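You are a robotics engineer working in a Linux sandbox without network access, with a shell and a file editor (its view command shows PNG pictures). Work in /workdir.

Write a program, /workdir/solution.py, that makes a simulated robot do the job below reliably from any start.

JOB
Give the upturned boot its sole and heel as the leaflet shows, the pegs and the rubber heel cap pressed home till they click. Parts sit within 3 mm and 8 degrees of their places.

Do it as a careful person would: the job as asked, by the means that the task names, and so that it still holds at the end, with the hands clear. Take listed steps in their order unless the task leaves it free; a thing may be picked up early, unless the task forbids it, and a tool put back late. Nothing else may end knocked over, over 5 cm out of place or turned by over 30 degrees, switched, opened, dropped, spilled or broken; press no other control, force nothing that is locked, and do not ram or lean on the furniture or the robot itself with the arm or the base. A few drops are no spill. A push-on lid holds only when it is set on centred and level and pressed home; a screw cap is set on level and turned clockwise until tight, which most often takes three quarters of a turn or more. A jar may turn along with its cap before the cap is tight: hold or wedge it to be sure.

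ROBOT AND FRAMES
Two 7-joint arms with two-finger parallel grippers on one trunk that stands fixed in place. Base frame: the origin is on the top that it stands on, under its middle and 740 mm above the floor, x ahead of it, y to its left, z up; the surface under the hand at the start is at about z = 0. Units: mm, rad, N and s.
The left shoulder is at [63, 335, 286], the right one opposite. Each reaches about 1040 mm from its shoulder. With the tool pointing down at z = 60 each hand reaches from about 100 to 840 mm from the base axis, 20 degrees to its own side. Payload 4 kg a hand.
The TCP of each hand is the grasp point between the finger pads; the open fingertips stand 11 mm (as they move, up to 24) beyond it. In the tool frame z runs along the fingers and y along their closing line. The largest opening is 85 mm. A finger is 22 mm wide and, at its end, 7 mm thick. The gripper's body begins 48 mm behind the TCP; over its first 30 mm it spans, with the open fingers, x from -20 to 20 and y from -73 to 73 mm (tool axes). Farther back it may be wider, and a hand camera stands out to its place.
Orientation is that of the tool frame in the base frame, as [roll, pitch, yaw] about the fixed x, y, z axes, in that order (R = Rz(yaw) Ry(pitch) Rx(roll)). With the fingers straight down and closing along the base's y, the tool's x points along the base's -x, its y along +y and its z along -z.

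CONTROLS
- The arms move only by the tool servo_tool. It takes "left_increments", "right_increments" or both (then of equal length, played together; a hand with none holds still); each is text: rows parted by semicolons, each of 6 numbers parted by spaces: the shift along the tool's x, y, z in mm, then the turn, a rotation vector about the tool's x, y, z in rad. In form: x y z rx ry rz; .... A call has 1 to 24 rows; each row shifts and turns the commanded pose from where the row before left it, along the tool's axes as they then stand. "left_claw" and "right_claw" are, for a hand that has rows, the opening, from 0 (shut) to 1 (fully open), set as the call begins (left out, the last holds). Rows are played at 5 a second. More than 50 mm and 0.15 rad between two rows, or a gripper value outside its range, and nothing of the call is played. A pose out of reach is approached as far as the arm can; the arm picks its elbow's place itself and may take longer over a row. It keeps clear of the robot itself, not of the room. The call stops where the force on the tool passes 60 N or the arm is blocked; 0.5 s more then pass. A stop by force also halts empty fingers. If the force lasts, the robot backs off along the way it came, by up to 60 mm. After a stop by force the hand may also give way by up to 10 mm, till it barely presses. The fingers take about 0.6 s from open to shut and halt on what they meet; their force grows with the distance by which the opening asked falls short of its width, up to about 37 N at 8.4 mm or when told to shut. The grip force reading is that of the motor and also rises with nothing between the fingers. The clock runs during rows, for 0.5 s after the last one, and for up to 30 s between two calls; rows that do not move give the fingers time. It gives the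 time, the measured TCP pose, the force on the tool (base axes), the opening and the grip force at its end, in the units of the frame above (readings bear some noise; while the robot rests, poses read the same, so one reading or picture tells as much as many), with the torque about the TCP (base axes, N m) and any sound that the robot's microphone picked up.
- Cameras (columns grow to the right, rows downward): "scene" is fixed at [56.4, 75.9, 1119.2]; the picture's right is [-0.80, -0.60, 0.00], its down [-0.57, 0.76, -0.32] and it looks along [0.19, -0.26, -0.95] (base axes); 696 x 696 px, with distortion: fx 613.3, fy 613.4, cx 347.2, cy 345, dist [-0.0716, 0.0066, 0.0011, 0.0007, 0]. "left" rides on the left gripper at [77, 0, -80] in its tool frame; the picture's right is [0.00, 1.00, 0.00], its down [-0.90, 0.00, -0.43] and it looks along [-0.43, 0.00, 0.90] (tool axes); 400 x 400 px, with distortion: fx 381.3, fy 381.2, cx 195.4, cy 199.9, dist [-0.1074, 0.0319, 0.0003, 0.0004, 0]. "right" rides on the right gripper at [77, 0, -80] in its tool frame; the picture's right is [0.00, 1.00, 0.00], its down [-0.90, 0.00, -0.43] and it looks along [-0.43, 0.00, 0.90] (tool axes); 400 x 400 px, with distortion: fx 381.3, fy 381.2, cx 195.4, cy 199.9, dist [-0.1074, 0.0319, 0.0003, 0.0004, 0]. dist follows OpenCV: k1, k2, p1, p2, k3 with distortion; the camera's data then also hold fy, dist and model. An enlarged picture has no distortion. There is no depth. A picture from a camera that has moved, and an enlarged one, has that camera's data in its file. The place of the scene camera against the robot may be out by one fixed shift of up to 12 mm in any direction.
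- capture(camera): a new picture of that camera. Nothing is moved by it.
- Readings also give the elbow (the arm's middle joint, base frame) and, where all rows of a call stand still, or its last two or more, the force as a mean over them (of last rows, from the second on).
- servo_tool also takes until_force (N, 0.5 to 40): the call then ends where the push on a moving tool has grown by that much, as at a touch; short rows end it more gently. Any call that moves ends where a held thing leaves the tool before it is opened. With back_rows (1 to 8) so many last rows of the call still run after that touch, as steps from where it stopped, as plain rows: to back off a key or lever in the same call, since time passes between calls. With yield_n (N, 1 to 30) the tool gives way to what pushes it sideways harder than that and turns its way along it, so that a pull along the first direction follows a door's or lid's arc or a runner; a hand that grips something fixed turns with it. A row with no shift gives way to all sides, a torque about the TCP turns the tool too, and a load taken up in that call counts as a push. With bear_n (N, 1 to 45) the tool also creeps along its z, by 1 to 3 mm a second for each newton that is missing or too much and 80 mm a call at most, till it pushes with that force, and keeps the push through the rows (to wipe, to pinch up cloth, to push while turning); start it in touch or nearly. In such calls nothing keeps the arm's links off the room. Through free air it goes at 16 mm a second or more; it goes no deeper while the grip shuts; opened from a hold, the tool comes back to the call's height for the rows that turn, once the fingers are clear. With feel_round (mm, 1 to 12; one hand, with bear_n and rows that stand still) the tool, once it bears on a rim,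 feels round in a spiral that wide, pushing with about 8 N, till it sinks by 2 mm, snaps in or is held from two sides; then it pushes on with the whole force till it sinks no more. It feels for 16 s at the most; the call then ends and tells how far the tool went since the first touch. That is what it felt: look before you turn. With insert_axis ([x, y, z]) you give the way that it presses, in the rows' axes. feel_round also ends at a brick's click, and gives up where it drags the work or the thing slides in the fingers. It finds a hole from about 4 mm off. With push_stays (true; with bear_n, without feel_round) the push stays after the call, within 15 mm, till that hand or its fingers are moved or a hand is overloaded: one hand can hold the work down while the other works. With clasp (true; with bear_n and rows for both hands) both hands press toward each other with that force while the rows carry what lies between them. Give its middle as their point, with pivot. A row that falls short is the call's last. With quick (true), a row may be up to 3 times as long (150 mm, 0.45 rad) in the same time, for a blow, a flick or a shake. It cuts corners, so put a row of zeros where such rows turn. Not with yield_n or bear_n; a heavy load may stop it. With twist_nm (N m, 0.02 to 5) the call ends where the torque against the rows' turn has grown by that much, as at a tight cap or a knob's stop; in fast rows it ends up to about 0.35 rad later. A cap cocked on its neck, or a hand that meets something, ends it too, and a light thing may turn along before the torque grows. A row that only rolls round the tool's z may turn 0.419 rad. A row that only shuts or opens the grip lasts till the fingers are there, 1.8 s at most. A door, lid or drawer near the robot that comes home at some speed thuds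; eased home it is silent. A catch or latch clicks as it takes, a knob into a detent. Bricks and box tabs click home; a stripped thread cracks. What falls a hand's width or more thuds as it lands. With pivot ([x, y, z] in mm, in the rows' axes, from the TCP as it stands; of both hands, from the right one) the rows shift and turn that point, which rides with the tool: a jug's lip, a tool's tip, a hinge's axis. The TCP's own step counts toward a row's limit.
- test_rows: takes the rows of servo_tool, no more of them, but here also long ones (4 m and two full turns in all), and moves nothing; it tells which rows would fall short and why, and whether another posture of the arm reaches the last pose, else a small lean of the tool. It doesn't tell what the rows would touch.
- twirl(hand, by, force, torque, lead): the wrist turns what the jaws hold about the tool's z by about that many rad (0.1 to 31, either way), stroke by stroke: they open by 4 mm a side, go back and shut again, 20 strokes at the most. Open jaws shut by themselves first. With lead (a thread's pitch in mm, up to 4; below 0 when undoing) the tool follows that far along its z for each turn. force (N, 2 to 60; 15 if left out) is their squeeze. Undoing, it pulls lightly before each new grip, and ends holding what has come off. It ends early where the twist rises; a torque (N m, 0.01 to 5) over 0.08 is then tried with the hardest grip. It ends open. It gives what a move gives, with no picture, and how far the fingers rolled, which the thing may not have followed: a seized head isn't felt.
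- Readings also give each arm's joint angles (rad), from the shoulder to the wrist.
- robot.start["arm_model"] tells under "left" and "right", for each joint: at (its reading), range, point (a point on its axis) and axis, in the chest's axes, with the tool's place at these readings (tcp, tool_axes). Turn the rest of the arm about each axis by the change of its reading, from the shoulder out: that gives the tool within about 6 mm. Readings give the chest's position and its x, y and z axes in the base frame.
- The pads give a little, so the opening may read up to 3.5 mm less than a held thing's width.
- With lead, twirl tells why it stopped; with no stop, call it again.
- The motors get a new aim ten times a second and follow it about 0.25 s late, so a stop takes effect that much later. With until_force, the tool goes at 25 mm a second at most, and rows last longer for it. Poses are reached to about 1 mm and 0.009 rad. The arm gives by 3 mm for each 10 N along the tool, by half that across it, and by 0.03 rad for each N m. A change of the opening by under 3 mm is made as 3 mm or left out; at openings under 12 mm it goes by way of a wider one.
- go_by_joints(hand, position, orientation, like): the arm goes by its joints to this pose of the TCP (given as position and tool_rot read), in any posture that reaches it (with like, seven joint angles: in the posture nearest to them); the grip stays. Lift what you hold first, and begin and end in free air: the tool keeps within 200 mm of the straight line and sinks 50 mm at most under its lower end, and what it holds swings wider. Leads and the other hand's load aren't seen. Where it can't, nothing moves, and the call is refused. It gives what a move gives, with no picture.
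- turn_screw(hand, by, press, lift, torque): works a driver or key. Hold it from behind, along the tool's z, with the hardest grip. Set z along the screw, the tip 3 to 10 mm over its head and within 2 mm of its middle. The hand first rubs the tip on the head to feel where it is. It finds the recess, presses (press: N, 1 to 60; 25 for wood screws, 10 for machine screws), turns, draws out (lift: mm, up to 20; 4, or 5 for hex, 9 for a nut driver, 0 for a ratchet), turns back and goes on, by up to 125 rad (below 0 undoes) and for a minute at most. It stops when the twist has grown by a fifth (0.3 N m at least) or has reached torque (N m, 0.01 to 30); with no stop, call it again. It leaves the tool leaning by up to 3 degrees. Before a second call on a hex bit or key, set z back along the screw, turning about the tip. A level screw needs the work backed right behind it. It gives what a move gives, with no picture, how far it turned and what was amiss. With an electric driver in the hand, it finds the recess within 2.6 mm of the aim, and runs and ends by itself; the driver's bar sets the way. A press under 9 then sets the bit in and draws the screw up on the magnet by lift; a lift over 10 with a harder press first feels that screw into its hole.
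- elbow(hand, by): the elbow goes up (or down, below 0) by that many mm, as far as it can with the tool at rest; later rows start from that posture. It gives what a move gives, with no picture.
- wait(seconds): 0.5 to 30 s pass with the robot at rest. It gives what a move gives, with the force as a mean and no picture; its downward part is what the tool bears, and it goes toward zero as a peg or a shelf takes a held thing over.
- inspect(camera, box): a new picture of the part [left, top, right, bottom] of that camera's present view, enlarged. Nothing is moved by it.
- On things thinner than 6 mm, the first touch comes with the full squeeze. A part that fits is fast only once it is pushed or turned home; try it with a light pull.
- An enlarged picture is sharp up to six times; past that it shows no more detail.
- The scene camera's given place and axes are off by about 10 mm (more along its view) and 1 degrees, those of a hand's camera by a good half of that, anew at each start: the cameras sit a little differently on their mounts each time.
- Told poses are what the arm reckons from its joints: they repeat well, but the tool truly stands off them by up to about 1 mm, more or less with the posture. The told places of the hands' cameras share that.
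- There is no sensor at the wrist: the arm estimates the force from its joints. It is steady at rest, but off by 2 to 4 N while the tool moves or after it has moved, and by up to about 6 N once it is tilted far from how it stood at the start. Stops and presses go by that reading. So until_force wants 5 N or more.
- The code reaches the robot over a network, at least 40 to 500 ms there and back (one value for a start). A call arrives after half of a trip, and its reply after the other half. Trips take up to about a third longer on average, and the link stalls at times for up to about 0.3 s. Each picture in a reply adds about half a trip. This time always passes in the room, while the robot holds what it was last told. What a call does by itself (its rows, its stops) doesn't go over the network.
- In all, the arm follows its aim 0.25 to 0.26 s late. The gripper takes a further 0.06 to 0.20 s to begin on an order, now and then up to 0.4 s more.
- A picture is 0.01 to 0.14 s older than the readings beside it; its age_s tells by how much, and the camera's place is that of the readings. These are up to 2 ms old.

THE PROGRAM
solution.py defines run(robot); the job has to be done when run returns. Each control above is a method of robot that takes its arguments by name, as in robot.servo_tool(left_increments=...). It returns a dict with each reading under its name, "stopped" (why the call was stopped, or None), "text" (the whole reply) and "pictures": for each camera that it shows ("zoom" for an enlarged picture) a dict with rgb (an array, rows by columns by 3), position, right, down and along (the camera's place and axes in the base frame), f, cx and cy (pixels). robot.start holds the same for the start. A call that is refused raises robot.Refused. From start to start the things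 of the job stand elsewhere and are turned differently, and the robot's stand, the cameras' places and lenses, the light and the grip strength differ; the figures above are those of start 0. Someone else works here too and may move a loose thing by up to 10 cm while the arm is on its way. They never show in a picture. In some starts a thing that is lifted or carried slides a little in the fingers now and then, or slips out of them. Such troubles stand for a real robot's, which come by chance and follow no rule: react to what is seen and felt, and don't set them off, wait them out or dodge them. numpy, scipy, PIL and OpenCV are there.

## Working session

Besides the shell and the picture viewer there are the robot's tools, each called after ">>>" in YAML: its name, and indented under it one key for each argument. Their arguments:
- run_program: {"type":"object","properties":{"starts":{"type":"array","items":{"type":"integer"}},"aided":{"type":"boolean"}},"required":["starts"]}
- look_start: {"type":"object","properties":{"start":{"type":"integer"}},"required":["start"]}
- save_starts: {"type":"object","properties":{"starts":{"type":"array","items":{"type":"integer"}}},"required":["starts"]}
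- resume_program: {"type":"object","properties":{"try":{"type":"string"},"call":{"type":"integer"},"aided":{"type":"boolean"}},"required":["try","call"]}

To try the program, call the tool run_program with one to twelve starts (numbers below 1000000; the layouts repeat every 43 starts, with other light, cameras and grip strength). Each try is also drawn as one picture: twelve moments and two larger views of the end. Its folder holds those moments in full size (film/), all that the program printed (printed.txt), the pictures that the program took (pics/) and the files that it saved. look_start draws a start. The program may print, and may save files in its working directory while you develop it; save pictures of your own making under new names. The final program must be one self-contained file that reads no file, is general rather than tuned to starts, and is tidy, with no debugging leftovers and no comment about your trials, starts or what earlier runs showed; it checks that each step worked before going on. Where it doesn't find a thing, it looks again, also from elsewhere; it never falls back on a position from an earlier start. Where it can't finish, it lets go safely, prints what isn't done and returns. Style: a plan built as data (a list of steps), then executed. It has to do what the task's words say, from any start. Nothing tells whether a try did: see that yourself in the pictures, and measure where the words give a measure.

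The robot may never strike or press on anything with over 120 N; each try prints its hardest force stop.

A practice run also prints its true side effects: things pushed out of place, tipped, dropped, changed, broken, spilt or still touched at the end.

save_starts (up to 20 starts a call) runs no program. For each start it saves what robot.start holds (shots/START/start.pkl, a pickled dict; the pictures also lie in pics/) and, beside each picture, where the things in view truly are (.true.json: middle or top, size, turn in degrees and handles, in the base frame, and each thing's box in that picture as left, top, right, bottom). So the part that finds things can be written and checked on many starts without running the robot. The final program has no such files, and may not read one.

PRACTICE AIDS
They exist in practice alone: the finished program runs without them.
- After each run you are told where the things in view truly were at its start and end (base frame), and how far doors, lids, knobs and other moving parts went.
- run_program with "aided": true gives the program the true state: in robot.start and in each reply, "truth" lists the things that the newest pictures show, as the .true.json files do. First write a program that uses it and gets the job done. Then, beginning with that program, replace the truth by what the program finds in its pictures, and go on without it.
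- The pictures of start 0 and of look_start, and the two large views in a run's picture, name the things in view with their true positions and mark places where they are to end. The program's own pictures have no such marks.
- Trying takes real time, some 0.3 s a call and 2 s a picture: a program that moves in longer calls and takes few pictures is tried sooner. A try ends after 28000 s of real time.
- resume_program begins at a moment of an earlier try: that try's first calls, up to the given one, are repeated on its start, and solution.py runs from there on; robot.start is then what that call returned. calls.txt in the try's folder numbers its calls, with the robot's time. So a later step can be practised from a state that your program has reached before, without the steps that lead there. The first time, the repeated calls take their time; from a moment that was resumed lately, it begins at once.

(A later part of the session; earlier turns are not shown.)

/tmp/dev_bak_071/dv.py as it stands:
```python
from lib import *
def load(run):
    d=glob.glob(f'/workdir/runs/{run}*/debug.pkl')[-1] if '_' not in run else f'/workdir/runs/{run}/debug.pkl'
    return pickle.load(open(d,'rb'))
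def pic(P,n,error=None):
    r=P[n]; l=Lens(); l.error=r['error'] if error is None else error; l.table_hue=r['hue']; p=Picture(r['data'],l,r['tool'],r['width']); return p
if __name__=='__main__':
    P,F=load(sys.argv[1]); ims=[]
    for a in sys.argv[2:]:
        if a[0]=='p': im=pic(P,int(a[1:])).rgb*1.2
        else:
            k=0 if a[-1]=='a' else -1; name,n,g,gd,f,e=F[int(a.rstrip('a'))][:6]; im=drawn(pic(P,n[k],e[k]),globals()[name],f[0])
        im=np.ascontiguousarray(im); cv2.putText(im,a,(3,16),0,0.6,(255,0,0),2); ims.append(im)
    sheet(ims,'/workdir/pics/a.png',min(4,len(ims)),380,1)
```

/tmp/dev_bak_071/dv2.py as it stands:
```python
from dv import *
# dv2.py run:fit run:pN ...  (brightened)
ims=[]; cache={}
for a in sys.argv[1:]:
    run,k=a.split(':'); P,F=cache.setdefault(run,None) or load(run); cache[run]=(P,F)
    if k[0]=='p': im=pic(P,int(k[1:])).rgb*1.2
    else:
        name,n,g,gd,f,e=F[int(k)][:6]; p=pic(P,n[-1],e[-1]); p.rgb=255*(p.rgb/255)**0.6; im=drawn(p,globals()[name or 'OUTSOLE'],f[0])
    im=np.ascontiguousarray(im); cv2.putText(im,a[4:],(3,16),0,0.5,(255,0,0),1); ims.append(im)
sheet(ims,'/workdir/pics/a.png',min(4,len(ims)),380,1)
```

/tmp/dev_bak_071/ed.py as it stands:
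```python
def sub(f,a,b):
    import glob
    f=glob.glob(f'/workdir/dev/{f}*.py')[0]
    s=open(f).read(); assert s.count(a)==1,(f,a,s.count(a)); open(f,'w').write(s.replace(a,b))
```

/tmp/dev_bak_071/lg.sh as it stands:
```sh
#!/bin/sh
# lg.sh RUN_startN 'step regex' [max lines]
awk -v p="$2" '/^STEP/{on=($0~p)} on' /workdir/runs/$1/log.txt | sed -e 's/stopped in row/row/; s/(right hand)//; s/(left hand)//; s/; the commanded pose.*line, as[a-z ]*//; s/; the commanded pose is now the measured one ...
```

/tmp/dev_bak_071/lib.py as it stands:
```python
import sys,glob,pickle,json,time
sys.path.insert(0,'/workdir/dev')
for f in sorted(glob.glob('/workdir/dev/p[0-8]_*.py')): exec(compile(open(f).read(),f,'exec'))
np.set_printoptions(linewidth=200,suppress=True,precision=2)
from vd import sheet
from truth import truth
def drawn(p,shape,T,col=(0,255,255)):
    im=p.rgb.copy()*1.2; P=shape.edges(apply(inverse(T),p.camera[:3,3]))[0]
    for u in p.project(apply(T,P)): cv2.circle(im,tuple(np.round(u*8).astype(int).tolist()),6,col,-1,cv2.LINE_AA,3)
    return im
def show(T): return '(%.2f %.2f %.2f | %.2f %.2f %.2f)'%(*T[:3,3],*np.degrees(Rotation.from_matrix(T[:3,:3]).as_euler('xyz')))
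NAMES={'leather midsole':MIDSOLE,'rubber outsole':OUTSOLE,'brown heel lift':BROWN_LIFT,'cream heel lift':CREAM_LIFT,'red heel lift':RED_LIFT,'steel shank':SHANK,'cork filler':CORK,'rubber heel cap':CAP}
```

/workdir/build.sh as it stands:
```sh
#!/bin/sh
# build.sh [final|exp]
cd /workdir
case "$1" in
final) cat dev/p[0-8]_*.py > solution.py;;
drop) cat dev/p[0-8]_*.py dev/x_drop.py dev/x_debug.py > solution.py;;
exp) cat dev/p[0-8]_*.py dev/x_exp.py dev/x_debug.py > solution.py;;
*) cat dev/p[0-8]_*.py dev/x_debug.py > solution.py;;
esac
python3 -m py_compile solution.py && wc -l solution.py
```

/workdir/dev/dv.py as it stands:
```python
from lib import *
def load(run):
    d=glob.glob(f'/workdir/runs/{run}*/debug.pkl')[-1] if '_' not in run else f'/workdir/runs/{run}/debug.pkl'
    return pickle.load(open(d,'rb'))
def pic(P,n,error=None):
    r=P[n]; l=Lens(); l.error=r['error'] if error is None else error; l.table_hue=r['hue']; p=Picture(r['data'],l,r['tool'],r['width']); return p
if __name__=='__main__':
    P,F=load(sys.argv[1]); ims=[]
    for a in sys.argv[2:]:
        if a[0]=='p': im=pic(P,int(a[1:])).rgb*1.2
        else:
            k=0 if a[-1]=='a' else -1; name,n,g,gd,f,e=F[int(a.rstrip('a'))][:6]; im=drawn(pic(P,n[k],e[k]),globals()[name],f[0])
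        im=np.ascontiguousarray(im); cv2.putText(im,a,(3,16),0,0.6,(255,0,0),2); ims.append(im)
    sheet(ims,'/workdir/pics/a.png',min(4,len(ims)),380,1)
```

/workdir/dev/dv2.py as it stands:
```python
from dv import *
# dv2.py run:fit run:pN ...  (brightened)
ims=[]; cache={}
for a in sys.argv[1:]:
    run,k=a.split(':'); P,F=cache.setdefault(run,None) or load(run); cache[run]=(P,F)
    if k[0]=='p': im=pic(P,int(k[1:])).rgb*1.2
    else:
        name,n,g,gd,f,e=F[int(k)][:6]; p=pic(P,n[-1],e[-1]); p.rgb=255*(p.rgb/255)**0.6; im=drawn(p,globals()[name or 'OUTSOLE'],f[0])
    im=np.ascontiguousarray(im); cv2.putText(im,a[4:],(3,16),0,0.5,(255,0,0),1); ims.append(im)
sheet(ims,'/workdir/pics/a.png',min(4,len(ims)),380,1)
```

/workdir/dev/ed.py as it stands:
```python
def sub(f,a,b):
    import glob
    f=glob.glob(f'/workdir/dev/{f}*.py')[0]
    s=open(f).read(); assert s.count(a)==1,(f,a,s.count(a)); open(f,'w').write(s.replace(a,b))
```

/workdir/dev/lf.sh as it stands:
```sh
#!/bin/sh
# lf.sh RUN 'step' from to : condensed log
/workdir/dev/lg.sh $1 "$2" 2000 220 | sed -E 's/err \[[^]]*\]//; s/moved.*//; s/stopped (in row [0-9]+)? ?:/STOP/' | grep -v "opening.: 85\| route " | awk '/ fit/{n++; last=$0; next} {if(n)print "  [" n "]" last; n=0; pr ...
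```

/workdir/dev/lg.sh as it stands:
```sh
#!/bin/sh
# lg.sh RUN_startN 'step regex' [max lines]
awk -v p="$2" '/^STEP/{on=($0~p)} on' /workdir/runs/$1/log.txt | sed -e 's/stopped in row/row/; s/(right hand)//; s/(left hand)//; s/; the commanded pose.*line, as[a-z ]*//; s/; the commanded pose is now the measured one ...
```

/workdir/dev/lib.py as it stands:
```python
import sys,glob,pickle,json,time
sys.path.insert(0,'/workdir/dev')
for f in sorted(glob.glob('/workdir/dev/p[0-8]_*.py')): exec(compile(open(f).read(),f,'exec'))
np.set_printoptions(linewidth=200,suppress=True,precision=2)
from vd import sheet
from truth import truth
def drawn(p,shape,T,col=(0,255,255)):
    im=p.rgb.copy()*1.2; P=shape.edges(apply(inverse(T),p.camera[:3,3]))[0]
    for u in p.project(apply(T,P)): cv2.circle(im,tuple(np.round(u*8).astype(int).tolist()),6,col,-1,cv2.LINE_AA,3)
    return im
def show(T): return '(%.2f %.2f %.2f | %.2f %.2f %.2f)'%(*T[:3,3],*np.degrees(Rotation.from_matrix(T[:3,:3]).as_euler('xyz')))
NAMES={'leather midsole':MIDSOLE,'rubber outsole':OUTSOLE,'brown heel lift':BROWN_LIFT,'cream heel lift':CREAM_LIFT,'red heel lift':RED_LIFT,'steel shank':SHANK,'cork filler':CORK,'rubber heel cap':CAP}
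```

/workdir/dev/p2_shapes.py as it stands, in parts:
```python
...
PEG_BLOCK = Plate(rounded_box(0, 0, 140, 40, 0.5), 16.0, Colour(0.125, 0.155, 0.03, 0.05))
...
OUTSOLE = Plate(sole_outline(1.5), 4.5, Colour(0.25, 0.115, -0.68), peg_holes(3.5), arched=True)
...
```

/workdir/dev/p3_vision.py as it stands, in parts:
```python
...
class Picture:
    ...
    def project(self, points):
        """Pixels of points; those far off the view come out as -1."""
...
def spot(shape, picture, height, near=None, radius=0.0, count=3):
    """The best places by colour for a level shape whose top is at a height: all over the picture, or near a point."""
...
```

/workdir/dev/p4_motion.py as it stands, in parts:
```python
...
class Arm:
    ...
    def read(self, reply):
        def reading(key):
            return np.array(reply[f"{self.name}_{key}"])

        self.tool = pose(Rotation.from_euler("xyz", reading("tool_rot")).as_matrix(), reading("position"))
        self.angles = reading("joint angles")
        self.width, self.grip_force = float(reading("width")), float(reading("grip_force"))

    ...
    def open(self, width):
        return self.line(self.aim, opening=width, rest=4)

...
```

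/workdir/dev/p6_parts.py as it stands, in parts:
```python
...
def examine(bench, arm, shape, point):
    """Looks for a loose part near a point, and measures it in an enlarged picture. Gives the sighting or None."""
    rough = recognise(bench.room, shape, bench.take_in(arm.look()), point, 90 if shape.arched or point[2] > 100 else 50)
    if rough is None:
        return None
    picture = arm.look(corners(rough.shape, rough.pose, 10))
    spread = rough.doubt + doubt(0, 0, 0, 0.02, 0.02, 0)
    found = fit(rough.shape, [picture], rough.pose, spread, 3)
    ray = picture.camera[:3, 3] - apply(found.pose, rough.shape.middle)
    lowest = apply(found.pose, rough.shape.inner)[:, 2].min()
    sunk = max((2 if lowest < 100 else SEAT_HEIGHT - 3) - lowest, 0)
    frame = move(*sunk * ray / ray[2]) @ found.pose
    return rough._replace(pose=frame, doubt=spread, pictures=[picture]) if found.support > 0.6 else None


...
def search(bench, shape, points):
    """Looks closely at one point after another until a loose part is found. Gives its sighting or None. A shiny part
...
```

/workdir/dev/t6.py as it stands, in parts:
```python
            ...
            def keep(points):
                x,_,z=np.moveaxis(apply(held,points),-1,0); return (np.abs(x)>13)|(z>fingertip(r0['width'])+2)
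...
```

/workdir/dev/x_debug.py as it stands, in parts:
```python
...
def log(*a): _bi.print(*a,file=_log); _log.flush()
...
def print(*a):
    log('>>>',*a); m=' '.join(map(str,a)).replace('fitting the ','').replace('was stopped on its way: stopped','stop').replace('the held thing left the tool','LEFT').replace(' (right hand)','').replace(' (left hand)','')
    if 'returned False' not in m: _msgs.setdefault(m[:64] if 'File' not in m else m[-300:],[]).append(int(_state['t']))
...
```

```bash
cd /workdir; dev/lf.sh 136_start1048 'peg 1' 31 60 | cut -c1-150; cd dev; python3 dv2.py 136_start1048:p2 136_start1048:p3 136_start1048:p4 136_start1048:28 136_start1048:p23 136_start1048:p24 136_start1048:35 136_start1048:36
```

```text
 r reach t229 #90 [ 277.9 -251.6 192.9] w85.3/0 F[ 0. -1. 0.] 
 [1] fit44 PEG_BLOCK p[42] (281.85 -238.38 0.01 | 0.00 0.01 82.74) sup 0.49 
 r reach t232 #92 [ 286.7 -181.6 193. ] w85.3/0 F[ 1. -1. 1.] 
 [2] fit46 PEG_BLOCK p[43] (284.78 -214.96 0.01 | 0.00 0.01 82.75) sup 0.42 
 r reach t235 #94 [348.8 -96.1 193. ] w85.3/0 F[ 0. -2. 0.] 
 [1] fit47 PEG_BLOCK p[44] (301.13 -98.01 0.00 | 0.01 -0.01 82.75) sup 0.51 
 r reach t237 #96 [ 324.8 -228.1 193.1] w85.3/0 F[ 1. -0. 0.] 
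 [1] fit48 PEG_BLOCK p[45] (284.03 -237.91 -0.00 | 0.01 -0.00 82.81) sup 0.53 
 r reach t240 #98 [ 315.7 -303.9 193.1] w85.3/0 F[ 1. -3. -1.] 
 [2] fit50 PEG_BLOCK p[46] (327.16 -296.42 -0.03 | -0.02 0.01 172.70) sup 0.53 
 r reach t245 #100 [228.7 140.7 299.5] w85.3/0 F[ 0. -2. 0.] 
 r reach t249 #102 [ 99.8 -40.1 192.7] w85.3/0 F[ 0. -0. 1.] 
 [2] fit52 PEG_BLOCK p[49] (105.95 -78.36 -0.28 | 0.32 -0.23 100.35) sup 0.99 
 r reach t262 #107 [107.4 -40.6 86.7] w85.3/0 F[ 0. -1. 1.] 
 r reach t278 #111 [119.7 -55. 81.7] w85.3/0 F[ 0. -1. 0.] 
 [14] fit66 PEG p[50, 51] (98.90 -38.77 3.81 | 0.36 -0.07 100.34) sup 0.88 
 grip right (-0.03 0.05 40.14 | 180.00 -10.00 120.00) pitch 10 cost 0.0 side 1 cpu 1.9
 r line t283 #113 [119.7 -55. 81.7] w14.4/0 F[ 1. -1. 0.] o15.0 
 r reach t286 #114 [105.4 -33.8 88.2] w14.4/0 F[ 2. -1. 0.] 
 [1] fit67 PEG p[52] (99.08 -38.90 3.81 | 0.22 0.18 100.34) sup 1.00 
 r line t288 #116 [102.4 -36. 67.6] w14.4/0 F[ 0. -1. 0.] u15 
 r line t290 #117 [ 99.2 -38.8 44. ] w14.4/0 F[ 1. -1. 1.] u8 
 r line t292 #118 [ 99.2 -38.8 44. ] w6.0/27 F[1. 0. 3.] o0.0 
 r line t293 #119 [ 99.2 -38.8 54. ] w6.0/27 F[ 1. -0. 1.] 
 r line t295 #120 [129.2 -38.8 67. ] w6.0/27 F[ 0. -0. 2.] u15 
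 r line t296 #121 [129.2 -38.8 89. ] w6.0/27 F[-1. 0. 1.] 
 [1] fit68 PEG p[53] (128.73 -39.15 49.54 | 0.21 -0.09 100.44) sup 1.00 
 r reach t308 #125 [254.6 103.5 203. ] w6.0/27 F[ 0. -0. 1.] 
 [3] fit71 PEG p[54] (254.88 103.76 163.85 | -0.27 0.10 -60.12) sup 0.57 
 r line t310 #127 [254.4 103.8 185.9] w6.0/27 F[ 1. -0. 1.] u10 
```

View /workdir/pics/a.png

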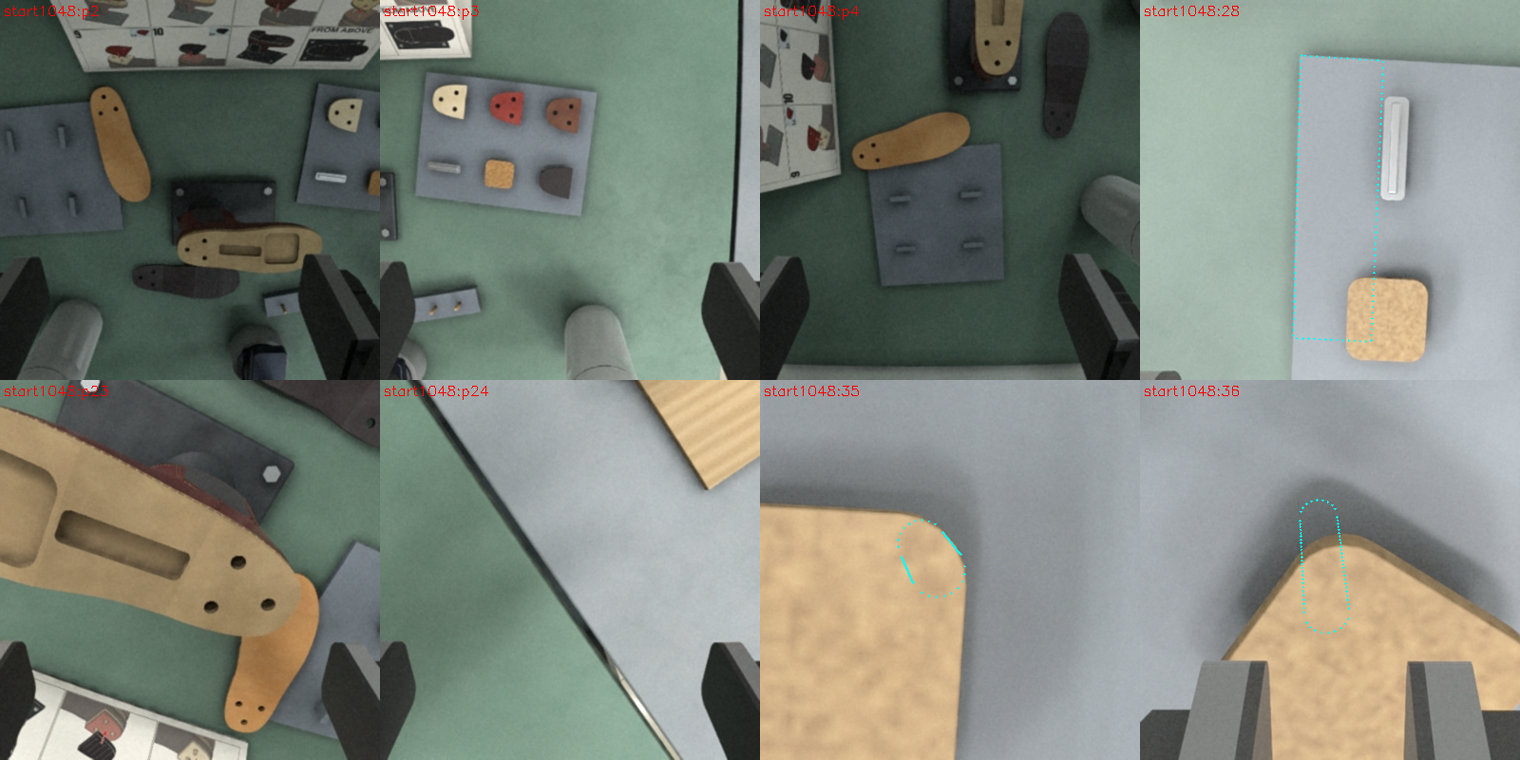

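```bash
cd /workdir/dev; cat > /tmp/v3.py <<'E'
import glob,re,numpy as np
R=[]
for f in sorted(glob.glob('/workdir/runs/1[0-3]?_start*/log.txt')):
    L=open(f).read().split('\n'); fits=[]
    for i,l in enumerate(L):
        m=re.search(r'fit\d+ PEG_BLOCK p\[(\d+)\] \((\S+) (\S+) .* sup (\S+)',l)
        if m: fits.append((i,int(m[1]),float(m[2]),float(m[3]),float(m[4])))
    if not fits: continue
    last=np.array(fits[-1][2:4])
    for a,b in zip(fits,fits[1:]):
        if b[0]==a[0]+1 and b[1]==a[1]+1: R.append((a[4],b[4],np.hypot(*(last-b[2:4]))<20,f.split('/')[3]))
print(len(R)); print(sorted([r for r in R if r[2]],key=lambda r:r[1])[:8]); print(sorted([r for r in R if not r[2]],key=lambda r:-r[1])[:8])
E
python3 /tmp/v3.py | sed 's/np\.\(True\|False\)_, //g'
```

```text
359
[(0.94, 0.89, '103_start195'), (0.94, 0.89, '115_start224'), (0.94, 0.94, '136_start256'), (0.98, 0.97, '102_start174'), (0.97, 0.97, '102_start174'), (0.98, 0.97, '107_start202'), (0.98, 0.97, '108_start216'), (0.99, 0.98, '100_start168')]
[(0.5, 0.74, '102_start152'), (0.7, 0.64, '136_start1048')]
```

```bash
cd /workdir/dev; cat > /tmp/e3.py <<'E'
from ed import *
sub('p6','''    return rough._replace(pose=frame, doubt=spread, pictures=[picture]) if found.support > 0.6 else None
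''','''    enough = 0.78 if shape is PEG_BLOCK else 0.6        # a board's corner has much of the block's outline
    return rough._replace(pose=frame, doubt=spread, pictures=[picture]) if found.support > enough else None
''')
E
PYTHONPATH=.:$PYTHONPATH python3 /tmp/e3.py; cd ..; ./build.sh
```

```text
2192 solution.py
```

>>> run_program:
  starts: [1048,1056,394,420,259,260,261,262,263,264,266,267]

```text
start 1048: the program ran to its end; ended at 731 s after 361 calls; force stops 0; side effects: none; picture: runs/137_start1048/film.png
truly, at the start (base frame, mm): leather midsole middle [380.0, 228.0, 11.0], turned -166.0 degrees; rubber outsole middle [147.0, 129.0, 6.0], turned -95.0 degrees; brown heel lift middle [407.0, -281.0, 19.0], turned -97.0 degrees; cream heel lift middle [428.0, -113.0, 19.0], turned -97.0 degrees; red heel lift middle [417.0, -198.0, 19.0], turned -97.0 degrees; steel shank middle [329.0, -102.0, 19.0], turned -97.0 degrees; cork filler middle [319.0, -186.0, 19.0], turned -97.0 degrees; rubber heel cap middle [308.0, -270.0, 21.0], turned -97.0 degrees; leaflet middle [591.0, 67.0, 133.0], turned -90.0 degrees
truly, at the end (base frame, mm): leather midsole middle [268.0, 47.0, 150.0], turned -90.0 degrees; rubber outsole middle [268.0, 47.0, 154.0], turned -90.0 degrees; brown heel lift middle [266.0, 115.0, 154.0], turned -90.0 degrees; cream heel lift middle [266.0, 115.0, 159.0], turned -91.0 degrees; red heel lift middle [266.0, 114.0, 163.0], turned -91.0 degrees; beech peg middle [279.0, 104.0, 152.0], turned -120.0 degrees; rubber heel cap middle [267.0, 113.0, 170.0], turned -90.0 degrees; peg block middle [108.0, -78.0, 8.0], turned -81.0 degrees; heel board middle [363.0, -192.0, 9.0], turned -97.0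 degrees; leaflet middle [591.0, 67.0, 133.0], turned -90.0 degrees; sole board middle [341.0, 352.0, 14.0], turned -87.0 degrees
rubber outsole: it yields, and has to be taken by its middle @524 | The sole and the heel are fitted. @731

start 1056: the program ran to its end; ended at 709 s after 340 calls; force stops 0; side effects: none; picture: runs/137_start1056/film.png
truly, at the start (base frame, mm): leather midsole middle [311.0, 127.0, 7.0], turned 120.0 degrees; rubber outsole middle [100.0, 106.0, 12.0], turned -174.0 degrees; brown heel lift middle [374.0, -240.0, 19.0], turned -79.0 degrees; cream heel lift middle [343.0, -73.0, 19.0], turned -79.0 degrees; red heel lift middle [359.0, -157.0, 19.0], turned -79.0 degrees; steel shank middle [245.0, -93.0, 19.0], turned -79.0 degrees; cork filler middle [261.0, -177.0, 19.0], turned -79.0 degrees; rubber heel cap middle [276.0, -260.0, 21.0], turned -79.0 degrees; leaflet middle [548.0, 19.0, 133.0], turned -89.0 degrees
truly, at the end (base frame, mm): leather midsole middle [218.0, 47.0, 150.0], turned -90.0 degrees; rubber outsole middle [218.0, 47.0, 154.0], turned -90.0 degrees; brown heel lift middle [217.0, 115.0, 154.0], turned -90.0 degrees; cream heel lift middle [217.0, 114.0, 159.0], turned -90.0 degrees; red heel lift middle [217.0, 114.0, 163.0], turned -90.0 degrees; beech peg middle [205.0, 104.0, 152.0], turned -75.0 degrees; beech peg middle [217.0, 126.0, 152.0], turned -135.0 degrees; rubber heel cap middle [217.0, 113.0, 170.0], turned -90.0 degrees; peg block middle [129.0, -162.0, 8.0], turned -96.0 degrees; heel board middle [305.0, -168.0, 9.0], turned -79.0 degrees; leaflet middle [548.0, 19.0, 133.0], turned -89.0 degrees; sole board middle [288.0, 342.0, 14.0], turned -97.0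 degrees
rubber outsole: it yields, and has to be taken by its middle @471 | The sole and the heel are fitted. @708

start 394: the program ran to its end; ended at 692 s after 353 calls; force stops 0; side effects: none; picture: runs/137_start394/film.png
truly, at the start (base frame, mm): leather midsole middle [187.0, 153.0, 9.0], turned -152.0 degrees; rubber outsole middle [-169.0, 74.0, 11.0], turned -152.0 degrees; brown heel lift middle [460.0, -108.0, 19.0], turned -42.0 degrees; cream heel lift middle [333.0, 4.0, 19.0], turned -42.0 degrees; red heel lift middle [397.0, -52.0, 19.0], turned -42.0 degrees; steel shank middle [268.0, -71.0, 19.0], turned -42.0 degrees; cork filler middle [332.0, -127.0, 19.0], turned -42.0 degrees; rubber heel cap middle [395.0, -184.0, 21.0], turned -42.0 degrees; leaflet middle [354.0, 273.0, 133.0], turned -45.0 degrees; heel board middle [362.0, -94.0, 9.0], turned -42.0 degrees
truly, at the end (base frame, mm): leather midsole middle [121.0, 46.0, 150.0], turned -45.0 degrees; rubber outsole middle [122.0, 46.0, 154.0], turned -45.0 degrees; brown heel lift middle [72.0, 94.0, 154.0], turned -44.0 degrees; cream heel lift middle [72.0, 94.0, 159.0], turned -44.0 degrees; red heel lift middle [73.0, 93.0, 163.0], turned -44.0 degrees; beech peg middle [72.0, 77.0, 152.0], turned -135.0 degrees; beech peg middle [88.0, 94.0, 152.0], turned 28.0 degrees; beech peg middle [64.0, 101.0, 152.0], turned -30.0 degrees; rubber heel cap middle [73.0, 92.0, 170.0], turned -45.0 degrees; leaflet middle [354.0, 273.0, 133.0], turned -45.0 degrees; peg block middle [107.0, -145.0, 8.0], turned -32.0 degrees; heel board middle [362.0, -94.0, 9.0], turned -42.0 degrees; sole board middle [-122.0, 215.0, 14.0], turned -34.0 degrees
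refused @355 | rubber outsole: it yields, and has to be taken by its middle @484 | The sole and the heel are fitted. @692

start 420: the program ran to its end; ended at 975 s after 373 calls; force stops 0; side effects: none; picture: runs/137_start420/film.png
truly, at the start (base frame, mm): leather midsole middle [195.0, 142.0, 9.0], turned -131.0 degrees; rubber outsole middle [-138.0, 183.0, 18.0], turned 46.0 degrees; brown heel lift middle [494.0, -118.0, 19.0], turned -51.0 degrees; cream heel lift middle [387.0, 14.0, 19.0], turned -51.0 degrees; red heel lift middle [441.0, -52.0, 19.0], turned -51.0 degrees; steel shank middle [310.0, -50.0, 19.0], turned -51.0 degrees; cork filler middle [364.0, -116.0, 19.0], turned -51.0 degrees; beech peg middle [139.0, -99.0, 21.0], turned -44.0 degrees; beech peg middle [168.0, -127.0, 21.0], turned -44.0 degrees; beech peg middle [197.0, -154.0, 21.0], turned -44.0 degrees; rubber heel cap middle [417.0, -182.0, 21.0], turned -51.0 degrees; heel board middle [399.0, -87.0, 9.0], turned -51.0 degrees; peg block middle [168.0, -127.0, 8.0], turned -44.0 degrees
truly, at the end (base frame, mm): leather midsole middle [121.0, 45.0, 150.0], turned -45.0 degrees; rubber outsole middle [121.0, 46.0, 154.0], turned -46.0 degrees; brown heel lift middle [72.0, 93.0, 154.0], turned -45.0 degrees; cream heel lift middle [72.0, 93.0, 159.0], turned -45.0 degrees; red heel lift middle [73.0, 93.0, 163.0], turned -45.0 degrees; beech peg middle [71.0, 77.0, 152.0], turned -60.0 degrees; beech peg middle [88.0, 94.0, 152.0], turned 14.0 degrees; beech peg middle [64.0, 101.0, 152.0], turned -20.0 degrees; rubber heel cap middle [73.0, 92.0, 170.0], turned -45.0 degrees; leaflet middle [262.0, 358.0, 133.0], turned -44.0 degrees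; peg block middle [167.0, -127.0, 8.0], turned -44.0 degrees; heel board middle [399.0, -87.0, 9.0], turned -51.0 degrees; sole board middle [-126.0, 194.0, 14.0], turned -29.0 degrees
rubber outsole: it was not found @632 | rubber outsole: it yields, and has to be taken by its middle @739 | The sole and the heel are fitted. @974

start 259: the program ran to its end; ended at 749 s after 369 calls; force stops 0; side effects: none; picture: runs/137_start259/film.png
truly, at the start (base frame, mm): leather midsole middle [169.0, 267.0, 5.0], turned 91.0 degrees; rubber outsole middle [159.0, 77.0, 12.0], turned -169.0 degrees; brown heel lift middle [436.0, -297.0, 19.0], turned -91.0 degrees; cream heel lift middle [438.0, -128.0, 19.0], turned -91.0 degrees; red heel lift middle [437.0, -213.0, 19.0], turned -91.0 degrees; steel shank middle [338.0, -128.0, 19.0], turned -91.0 degrees; cork filler middle [337.0, -213.0, 19.0], turned -91.0 degrees; beech peg middle [202.0, -35.0, 21.0], turned -76.0 degrees; beech peg middle [212.0, -74.0, 21.0], turned -76.0 degrees; beech peg middle [221.0, -113.0, 21.0], turned -76.0 degrees; rubber heel cap middle [336.0, -297.0, 21.0], turned -91.0 degrees; heel board middle [382.0, -213.0, 9.0], turned -91.0 degrees; leaflet middle [559.0, 231.0, 133.0], turned -88.0 degrees; peg block middle [212.0, -74.0, 8.0], turned -76.0 degrees
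truly, at the end (base frame, mm): leather midsole middle [268.0, 97.0, 150.0], turned -90.0 degrees; rubber outsole middle [268.0, 97.0, 154.0], turned -90.0 degrees; brown heel lift middle [267.0, 165.0, 154.0], turned -90.0 degrees; cream heel lift middle [267.0, 164.0, 159.0], turned -90.0 degrees; red heel lift middle [267.0, 164.0, 163.0], turned -90.0 degrees; steel shank middle [267.0, 109.0, 145.0], turned -90.0 degrees; beech peg middle [255.0, 154.0, 152.0], turned -105.0 degrees; beech peg middle [279.0, 154.0, 152.0], turned -45.0 degrees; beech peg middle [267.0, 176.0, 152.0], turned -46.0 degrees; rubber heel cap middle [267.0, 163.0, 170.0], turned -90.0 degrees; peg block middle [211.0, -74.0, 8.0], turned -76.0 degrees; leaflet middle [559.0, 231.0, 133.0], turned -88.0 degrees; heel board middle [382.0, -213.0, 9.0], turned -91.0 degrees; sole board middle [327.0, 367.0, 14.0], turned -90.0 degrees
rubber outsole: it yields, and has to be taken by its middle @437 | rubber heel cap: the right arm stop: LEFT; the commanded pose is @633 | rubber heel cap: set_down @658 | The sole and the heel are fitted. @749

start 260: the program ran to its end; ended at 617 s after 335 calls; force stops 0; side effects: none; picture: runs/137_start260/film.png
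truly, at the start (base frame, mm): leather midsole middle [176.0, 141.0, 10.0], turned -127.0 degrees; rubber outsole middle [415.0, -115.0, 6.0], turned -104.0 degrees; brown heel lift middle [469.0, -479.0, 19.0], turned -81.0 degrees; cream heel lift middle [443.0, -312.0, 19.0], turned -81.0 degrees; red heel lift middle [456.0, -396.0, 19.0], turned -81.0 degrees; steel shank middle [345.0, -328.0, 19.0], turned -81.0 degrees; cork filler middle [358.0, -412.0, 19.0], turned -81.0 degrees; beech peg middle [219.0, -342.0, 21.0], turned -74.0 degrees; beech peg middle [230.0, -381.0, 21.0], turned -74.0 degrees; beech peg middle [241.0, -419.0, 21.0], turned -74.0 degrees; rubber heel cap middle [371.0, -496.0, 21.0], turned -81.0 degrees; leaflet middle [647.0, -154.0, 133.0], turned -89.0 degrees; heel board middle [402.0, -405.0, 9.0], turned -81.0 degrees; peg block middle [230.0, -381.0, 8.0], turned -74.0 degrees
truly, at the end (base frame, mm): leather midsole middle [318.0, -153.0, 150.0], turned -90.0 degrees; rubber outsole middle [317.0, -153.0, 154.0], turned -90.0 degrees; brown heel lift middle [317.0, -86.0, 154.0], turned -91.0 degrees; cream heel lift middle [316.0, -86.0, 159.0], turned -91.0 degrees; red heel lift middle [317.0, -87.0, 163.0], turned -91.0 degrees; cork filler middle [321.0, -192.0, 150.0], turned -90.0 degrees; beech peg middle [317.0, -74.0, 152.0], turned -78.0 degrees; beech peg middle [329.0, -96.0, 152.0], turned -30.0 degrees; rubber heel cap middle [317.0, -87.0, 170.0], turned -90.0 degrees; peg block middle [230.0, -381.0, 8.0], turned -74.0 degrees; heel board middle [402.0, -405.0, 9.0], turned -81.0 degrees; leaflet middle [647.0, -154.0, 133.0], turned -89.0 degrees; sole board middle [314.0, 136.0, 14.0], turned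 -92.0 degrees
leather midsole: probe [-1.4  0. ] @381 | rubber outsole: it yields, and has to be taken by its middle @409 | The sole and the heel are fitted. @616

start 261: the program ran to its end; ended at 671 s after 343 calls; force stops 0; side effects: none; picture: runs/137_start261/film.png
truly, at the start (base frame, mm): leather midsole middle [426.0, 357.0, 13.0], turned -117.0 degrees; rubber outsole middle [205.0, 264.0, 9.0], turned -58.0 degrees; brown heel lift middle [412.0, -361.0, 19.0], turned -92.0 degrees; cream heel lift middle [418.0, -191.0, 19.0], turned -92.0 degrees; red heel lift middle [415.0, -277.0, 19.0], turned -92.0 degrees; steel shank middle [319.0, -189.0, 19.0], turned -92.0 degrees; cork filler middle [315.0, -274.0, 19.0], turned -92.0 degrees; beech peg middle [189.0, -225.0, 21.0], turned -118.0 degrees; beech peg middle [170.0, -261.0, 21.0], turned -118.0 degrees; beech peg middle [152.0, -296.0, 21.0], turned -118.0 degrees; rubber heel cap middle [312.0, -358.0, 21.0], turned -92.0 degrees; leaflet middle [591.0, -38.0, 133.0], turned -92.0 degrees
truly, at the end (base frame, mm): leather midsole middle [267.0, -3.0, 150.0], turned -90.0 degrees; rubber outsole middle [267.0, -3.0, 154.0], turned -90.0 degrees; brown heel lift middle [267.0, 65.0, 154.0], turned -90.0 degrees; cream heel lift middle [266.0, 65.0, 159.0], turned -90.0 degrees; red heel lift middle [266.0, 64.0, 163.0], turned -90.0 degrees; beech peg middle [279.0, 54.0, 152.0], turned -105.0 degrees; rubber heel cap middle [267.0, 63.0, 170.0], turned -90.0 degrees; peg block middle [173.0, -262.0, 8.0], turned -117.0 degrees; leaflet middle [591.0, -38.0, 133.0], turned -92.0 degrees; heel board middle [360.0, -275.0, 9.0], turned -92.0 degrees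; sole board middle [354.0, 271.0, 14.0], turned -96.0 degrees
leather midsole: probe [-1.4  0. ] @425 | rubber outsole: it yields, and has to be taken by its middle @460 | The sole and the heel are fitted. @670

start 262: the program ran to its end; ended at 766 s after 411 calls; force stops 0; side effects: none; picture: runs/137_start262/film.png
truly, at the start (base frame, mm): leather midsole middle [236.0, 293.0, 8.0], turned 1.0 degrees; rubber outsole middle [409.0, 46.0, 13.0], turned -3.0 degrees; brown heel lift middle [449.0, -350.0, 19.0], turned -91.0 degrees; cream heel lift middle [452.0, -181.0, 19.0], turned -91.0 degrees; red heel lift middle [451.0, -266.0, 19.0], turned -91.0 degrees; steel shank middle [353.0, -180.0, 19.0], turned -91.0 degrees; cork filler middle [351.0, -265.0, 19.0], turned -91.0 degrees; rubber heel cap middle [349.0, -349.0, 21.0], turned -91.0 degrees; leaflet middle [648.0, 66.0, 133.0], turned -90.0 degrees; heel board middle [396.0, -265.0, 9.0], turned -91.0 degrees
truly, at the end (base frame, mm): leather midsole middle [317.0, 47.0, 150.0], turned -90.0 degrees; rubber outsole middle [317.0, 46.0, 154.0], turned -90.0 degrees; brown heel lift middle [317.0, 115.0, 154.0], turned -90.0 degrees; cream heel lift middle [317.0, 114.0, 159.0], turned -90.0 degrees; red heel lift middle [317.0, 113.0, 163.0], turned -90.0 degrees; beech peg middle [305.0, 104.0, 152.0], turned -130.0 degrees; beech peg middle [329.0, 104.0, 152.0], turned -149.0 degrees; beech peg middle [317.0, 126.0, 152.0], turned -115.0 degrees; rubber heel cap middle [317.0, 113.0, 170.0], turned -90.0 degrees; peg block middle [140.0, -108.0, 8.0], turned -114.0 degrees; leaflet middle [648.0, 66.0, 133.0], turned -90.0 degrees; sole board middle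 [365.0, 288.0, 14.0], turned -88.0 degrees; heel board middle [396.0, -265.0, 9.0], turned -91.0 degrees
steel shank: the fingers did not close on it @307x2 | cork filler: settle False @428 | leather midsole: probe [-1.4  0. ] @489 | rubber outsole: it yields, and has to be taken by its middle @522 | The sole and the heel are fitted. @766

start 263: the program ran to its end; ended at 716 s after 333 calls; force stops 0; side effects: none; picture: runs/137_start263/film.png
truly, at the start (base frame, mm): leather midsole middle [386.0, 126.0, 23.0], turned -84.0 degrees; rubber outsole middle [165.0, 120.0, 9.0], turned 109.0 degrees; brown heel lift middle [485.0, -513.0, 19.0], turned -89.0 degrees; cream heel lift middle [482.0, -343.0, 19.0], turned -89.0 degrees; red heel lift middle [483.0, -428.0, 19.0], turned -89.0 degrees; steel shank middle [383.0, -346.0, 19.0], turned -89.0 degrees; cork filler middle [384.0, -431.0, 19.0], turned -89.0 degrees; beech peg middle [158.0, -220.0, 21.0], turned -59.0 degrees; beech peg middle [179.0, -254.0, 21.0], turned -59.0 degrees; beech peg middle [200.0, -288.0, 21.0], turned -59.0 degrees; rubber heel cap middle [385.0, -515.0, 21.0], turned -89.0 degrees; leaflet middle [582.0, -39.0, 133.0], turned -85.0 degrees; heel board middle [429.0, -430.0, 9.0], turned -89.0 degrees
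truly, at the end (base frame, mm): leather midsole middle [318.0, -153.0, 150.0], turned -90.0 degrees; rubber outsole middle [318.0, -153.0, 154.0], turned -90.0 degrees; brown heel lift middle [317.0, -85.0, 154.0], turned -90.0 degrees; cream heel lift middle [317.0, -85.0, 159.0], turned -90.0 degrees; red heel lift middle [317.0, -86.0, 163.0], turned -90.0 degrees; beech peg middle [329.0, -96.0, 152.0], turned -60.0 degrees; beech peg middle [317.0, -74.0, 152.0], turned -91.0 degrees; beech peg middle [305.0, -96.0, 152.0], turned -60.0 degrees; rubber heel cap middle [317.0, -87.0, 170.0], turned -90.0 degrees; peg block middle [179.0, -254.0, 8.0], turned -58.0 degrees; leaflet middle [582.0, -39.0, 133.0], turned -85.0 degrees; heel board middle [429.0, -430.0, 9.0], turned -89.0 degrees; sole board middle [305.0, 138.0, 14.0], turned -90.0 degrees
rubber outsole: it yields, and has to be taken by its middle @478 | The sole and the heel are fitted. @716

start 264: the program ran to its end; ended at 692 s after 358 calls; force stops 0; side effects: none; picture: runs/137_start264/film.png
truly, at the start (base frame, mm): leather midsole middle [217.0, 366.0, 16.0], turned -177.0 degrees; rubber outsole middle [148.0, 162.0, 6.0], turned -38.0 degrees; brown heel lift middle [443.0, -331.0, 19.0], turned -88.0 degrees; cream heel lift middle [438.0, -161.0, 19.0], turned -88.0 degrees; red heel lift middle [441.0, -246.0, 19.0], turned -88.0 degrees; steel shank middle [339.0, -165.0, 19.0], turned -88.0 degrees; cork filler middle [341.0, -250.0, 19.0], turned -88.0 degrees; rubber heel cap middle [343.0, -334.0, 21.0], turned -88.0 degrees; leaflet middle [636.0, 45.0, 133.0], turned -94.0 degrees; heel board middle [386.0, -249.0, 9.0], turned -88.0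 degrees
truly, at the end (base frame, mm): leather midsole middle [318.0, -4.0, 150.0], turned -90.0 degrees; rubber outsole middle [318.0, -4.0, 154.0], turned -90.0 degrees; brown heel lift middle [317.0, 65.0, 154.0], turned -91.0 degrees; cream heel lift middle [317.0, 64.0, 159.0], turned -90.0 degrees; red heel lift middle [317.0, 64.0, 163.0], turned -90.0 degrees; rubber heel cap middle [317.0, 63.0, 170.0], turned -90.0 degrees; peg block middle [214.0, -156.0, 8.0], turned -73.0 degrees; heel board middle [386.0, -249.0, 9.0], turned -88.0 degrees; leaflet middle [636.0, 45.0, 133.0], turned -94.0 degrees; sole board middle [286.0, 307.0, 14.0], turned -82.0 degrees
peg 1: press @169 | leather midsole: probe [-1.4  0. ] @424 | rubber outsole: it yields, and has to be taken by its middle @488 | The sole and the heel are fitted. @692

start 266: the program ran to its end; ended at 680 s after 341 calls; force stops 0; side effects: none; picture: runs/137_start266/film.png
truly, at the start (base frame, mm): leather midsole middle [457.0, 17.0, 5.0], turned -106.0 degrees; rubber outsole middle [141.0, 207.0, 18.0], turned 11.0 degrees; brown heel lift middle [453.0, -408.0, 19.0], turned -95.0 degrees; cream heel lift middle [469.0, -239.0, 19.0], turned -95.0 degrees; red heel lift middle [461.0, -324.0, 19.0], turned -95.0 degrees; steel shank middle [370.0, -231.0, 19.0], turned -95.0 degrees; cork filler middle [362.0, -316.0, 19.0], turned -95.0 degrees; beech peg middle [134.0, -110.0, 21.0], turned -91.0 degrees; beech peg middle [133.0, -150.0, 21.0], turned -91.0 degrees; rubber heel cap middle [353.0, -400.0, 21.0], turned -95.0 degrees; heel board middle [407.0, -320.0, 9.0], turned -95.0 degrees; leaflet middle [645.0, 13.0, 133.0], turned -92.0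 degrees
truly, at the end (base frame, mm): leather midsole middle [317.0, -3.0, 150.0], turned -90.0 degrees; rubber outsole middle [318.0, -3.0, 154.0], turned -91.0 degrees; brown heel lift middle [317.0, 65.0, 154.0], turned -90.0 degrees; cream heel lift middle [317.0, 65.0, 159.0], turned -90.0 degrees; red heel lift middle [317.0, 63.0, 163.0], turned -90.0 degrees; beech peg middle [329.0, 54.0, 152.0], turned -60.0 degrees; beech peg middle [317.0, 76.0, 152.0], turned -92.0 degrees; rubber heel cap middle [317.0, 63.0, 170.0], turned -90.0 degrees; peg block middle [133.0, -150.0, 8.0], turned -91.0 degrees; leaflet middle [645.0, 13.0, 133.0], turned -92.0 degrees; heel board middle [407.0, -320.0, 9.0], turned -95.0 degrees; sole board middle [254.0, 282.0, 14.0], turned -91.0 degrees
rubber outsole: it does not lie where it was seen @414 | rubber outsole: it yields, and has to be taken by its middle @450 | The sole and the heel are fitted. @680

start 267: the program ran to its end; ended at 579 s after 317 calls; force stops 0; side effects: none; picture: runs/137_start267/film.png
truly, at the start (base frame, mm): leather midsole middle [403.0, 426.0, 25.0], turned -105.0 degrees; rubber outsole middle [210.0, 483.0, 9.0], turned -23.0 degrees; brown heel lift middle [477.0, -171.0, 19.0], turned -84.0 degrees; cream heel lift middle [461.0, -2.0, 19.0], turned -84.0 degrees; red heel lift middle [469.0, -87.0, 19.0], turned -84.0 degrees; steel shank middle [362.0, -13.0, 19.0], turned -84.0 degrees; cork filler middle [370.0, -97.0, 19.0], turned -84.0 degrees; rubber heel cap middle [378.0, -182.0, 21.0], turned -84.0 degrees; heel board middle [415.0, -93.0, 9.0], turned -84.0 degrees; leaflet middle [645.0, 187.0, 133.0], turned -89.0 degrees
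truly, at the end (base frame, mm): leather midsole middle [318.0, 147.0, 150.0], turned -90.0 degrees; rubber outsole middle [318.0, 147.0, 154.0], turned -90.0 degrees; brown heel lift middle [317.0, 214.0, 154.0], turned -89.0 degrees; cream heel lift middle [316.0, 214.0, 159.0], turned -90.0 degrees; red heel lift middle [317.0, 215.0, 163.0], turned -90.0 degrees; beech peg middle [305.0, 204.0, 152.0], turned -75.0 degrees; beech peg middle [329.0, 204.0, 152.0], turned -74.0 degrees; beech peg middle [317.0, 226.0, 152.0], turned -44.0 degrees; rubber heel cap middle [317.0, 213.0, 170.0], turned -90.0 degrees; peg block middle [157.0, -39.0, 8.0], turned -53.0 degrees; heel board middle [415.0, -93.0, 9.0], turned -84.0 degrees; leaflet middle [645.0, 187.0, 133.0], turned -89.0 degrees; sole board middle [349.0, 441.0, 14.0], turned -105.0 degrees
rubber outsole: it yields, and has to be taken by its middle @376 | The sole and the heel are fitted. @578
```

```bash
cd /workdir; dev/lf.sh 137_start420 'rubber outsole' 1 48 | cut -c1-120 | awk '!/reach/ || NR<10'; echo; dev/lf.sh 137_start262 'cork' 8 40 | cut -c1-130
```

```text
STEP rubber outsole call 174
 r reach t391 #175 [ 215.9 -240. 310. ] w61.6/0 F[-1. 1. 0.] 
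 l reach t396 #176 [ 71.3 107.3 227. ] w20.9/0 F[-2. -3. 2.] 
 l reach t398 #178 [-164.6 -90.1 269.2] w85.0/0 F[ 1. -3. 2.] 
 l reach t398 #178 [-152.2 -39.6 269.2] w85.0/0 F[ 1. -3. 2.] 
 l reach t398 #178 [-238.2 -85.9 226.7] w85.0/0 F[ 1. -3. 2.] 
 l reach t398 #178 [-213.8 1. 226.7] w85.0/0 F[ 1. -3. 2.] 
 l reach t398 #178 [-207.3 -7.7 234.4] w85.0/0 F[ 1. -3. 2.] 
 l reach t422 #179 [406.4 130. 400. ] w85.0/0 F[-6. -4. -1.] 

 r line t398 #189 [ 350.6 -263.9 64.7] w51.3/0 F[-1. -0. 0.] u15 
 r line t400 #190 [ 350.6 -263.9 40.7] w51.3/0 F[-0. 1. 0.] u8 
 r line t402 #191 [ 350.6 -263.9 40.7] w42.0/25 F[-1. 1. 0.] o22.0 
 r line t404 #192 [ 350.6 -263.9 85.7] w42.0/26 F[-1. 2. -0.] 
 [1] fit52 CORK p[54] (350.35 -263.31 61.90 | -0.12 -0.05 88.48) sup 0.98 
 r reach t409 #195 [319.2 7.5 196.1] w42.0/26 F[ 0. -0. 0.] 
 [1] fit53 CORK p[55] (318.88 7.95 172.56 | -0.68 0.31 89.89) sup 0.98 
 r line t411 #197 [319. 7.5 179.9] w42.0/26 F[-1. 1. 1.] u8 
 r line t412 #198 [319. 7.5 175.4] w42.0/26 F[-1. 0. 3.] u8 
 r line t414 #199 [319. 7.5 175.4] w51.7/0 F[-1. 0. 0.] o51.0 
 r line t415 #200 [319. 7.5 220.4] w51.7/0 F[-2. 1. 1.] 
 [3] fit56 CORK p[56] (318.19 7.80 151.14 | -0.63 0.31 -91.34) sup 1.00 
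 r reach t417 #202 [318.5 8. 221.8] w51.7/0 F[-1. 1. -0.] 
 r line t419 #203 [318.5 8. 186.8] w0.0/20 F[-2. 0. 1.] o0.0 
 r line t421 #204 [281.3 10.3 184.8] w0.0/20 F[0. 1. 0.] 
 r line t423 #205 [281.3 10.3 176.8] w0.0/20 F[1. 2. 1.] u15 
 r line t425 #206 [290.3 9.8 176.8] w0.0/20 F[-1. 0. -0.] u12 
 r line t426 #207 [290.3 9.8 186.8] w0.0/20 F[-1. 1. -0.] 
 [3] fit59 CORK p[57] (319.03 7.54 148.76 | 5.73 0.26 -90.14) sup 0.99 
>>> cork filler: settle False
>>> cork filler: attempt returned False
 r reach t430 #210 [295. -6. 261.] w84.7/0 F[-0. 1. 2.] 
 [2] fit61 CORK p[59] (319.18 7.15 150.23 | 0.21 -0.07 89.92) sup 0.99 
 r reach t434 #213 [310.3 4. 203.3] w84.7/0 F[-1. 0. -0.] 
```

```bash
cd /workdir; dev/lf.sh 137_start420 'rubber outsole' 9 75 | sed -E 's/ w[0-9.]+\/[0-9]+ F.*//' | awk '{k=$1 $3; if (k!=p || !/reach/) print; p=k}' | cut -c1-100
```

```text
 l reach t422 #179 [406.4 130. 400. ]
 r reach t430 #182 [-144.8 -88.6 262.2]
 l reach t436 #185 [180.1 219.7 170.9]
 l reach t453 #190 [-122.3 267.6 226.6]
 r reach t456 #192 [-229.6 -121.6 274.4]
 l reach t453 #193 [ 37.2 516.1 273.2]
 r reach t471 #194 [-161.6 -301.4 219.5]
 l reach t475 #196 [-240.9 308. 227.4]
 r reach t480 #198 [-213.9 -431.5 274.4]
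 l reach t475 #199 [-81.4 506.6 227.2]
 l reach t499 #203 [406.4 130. 400. ]
 l reach t526 #207 [-81.6 563.9 171.3]
 r reach t480 #208 [ 87.3 -569.2 274.4]
 r reach t569 #211 [250. -0.9 660. ]
 l reach t611 #221 [ 281.6 -496.5 233.3]
 l reach t620 #225 [406.4 130. 400. ]
 r reach t627 #227 [ 460.8 -621.8 274.4]
 r reach t633 #229 [-230.6 -677.1 274.1]
>>> rubber outsole: it was not found
 l reach t638 #231 [240. 330. 310.]
 r reach t633 #231 [160.5 121.8 262. ]
 r reach t682 #239 [166. 68.3 254.8]
 l reach t687 #241 [250. 0.9 660. ]
 r reach t682 #241 [-145.7 163.3 189.3]
 l reach t712 #243 [-119.6 179.7 203.5]
 [2] fit52 OUTSOLE p[63] (-194.02 126.25 15.86 | 12.90 4.24 46.25) sup 0.95 
 grip left (5.00 3.24 15.73 | -170.00 0.00 -180.00) pitch 0 cost 1.5 side 1 cpu 0.4
 r reach t720 #246 [ 215.9 -420. 310. ]
 l line t722 #247 [-119.6 179.7 203.5]
 l reach t728 #248 [-185.6 131.3 76.3]
```

```bash
cd /workdir/dev; cat > /tmp/v4.py <<'E'
from dv import *
P,F=load('137_start420'); pt=np.array([[-138,183,18.]]); keep=[]
for n in list(range(2,9))+list(range(44,64)):
    p=pic(P,n); px=p.project(pt)[0]
    if 0<px[0]<400 and 0<px[1]<400 and p.focal[0]<400:
        hs=spot(OUTSOLE,p,12,pt[0],60,count=1); print(n,px.round(),p.told[:3,3].round(),[round(h.score,2) for h in hs]); keep.append(n)
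print(' '.join(f'137_start420:p{n}' for n in keep[:8]),file=open('/tmp/args','w'))
E
PYTHONPATH=.:$PYTHONPATH python3 /tmp/v4.py; python3 dv2.py $(cat /tmp/args)
```

```text
6 [369.  72.] [195.  66. 376.] [0.51]
7 [275. 346.] [188. -33. 367.] [0.26]
49 [124. 228.] [170. 107. 276.] [0.3]
51 [375. 298.] [266. 170. 220.] [0.24]
61 [147.  12.] [159.  72. 365.] [0.62]
62 [202. 197.] [-165.  180.  304.] [0.62]
```

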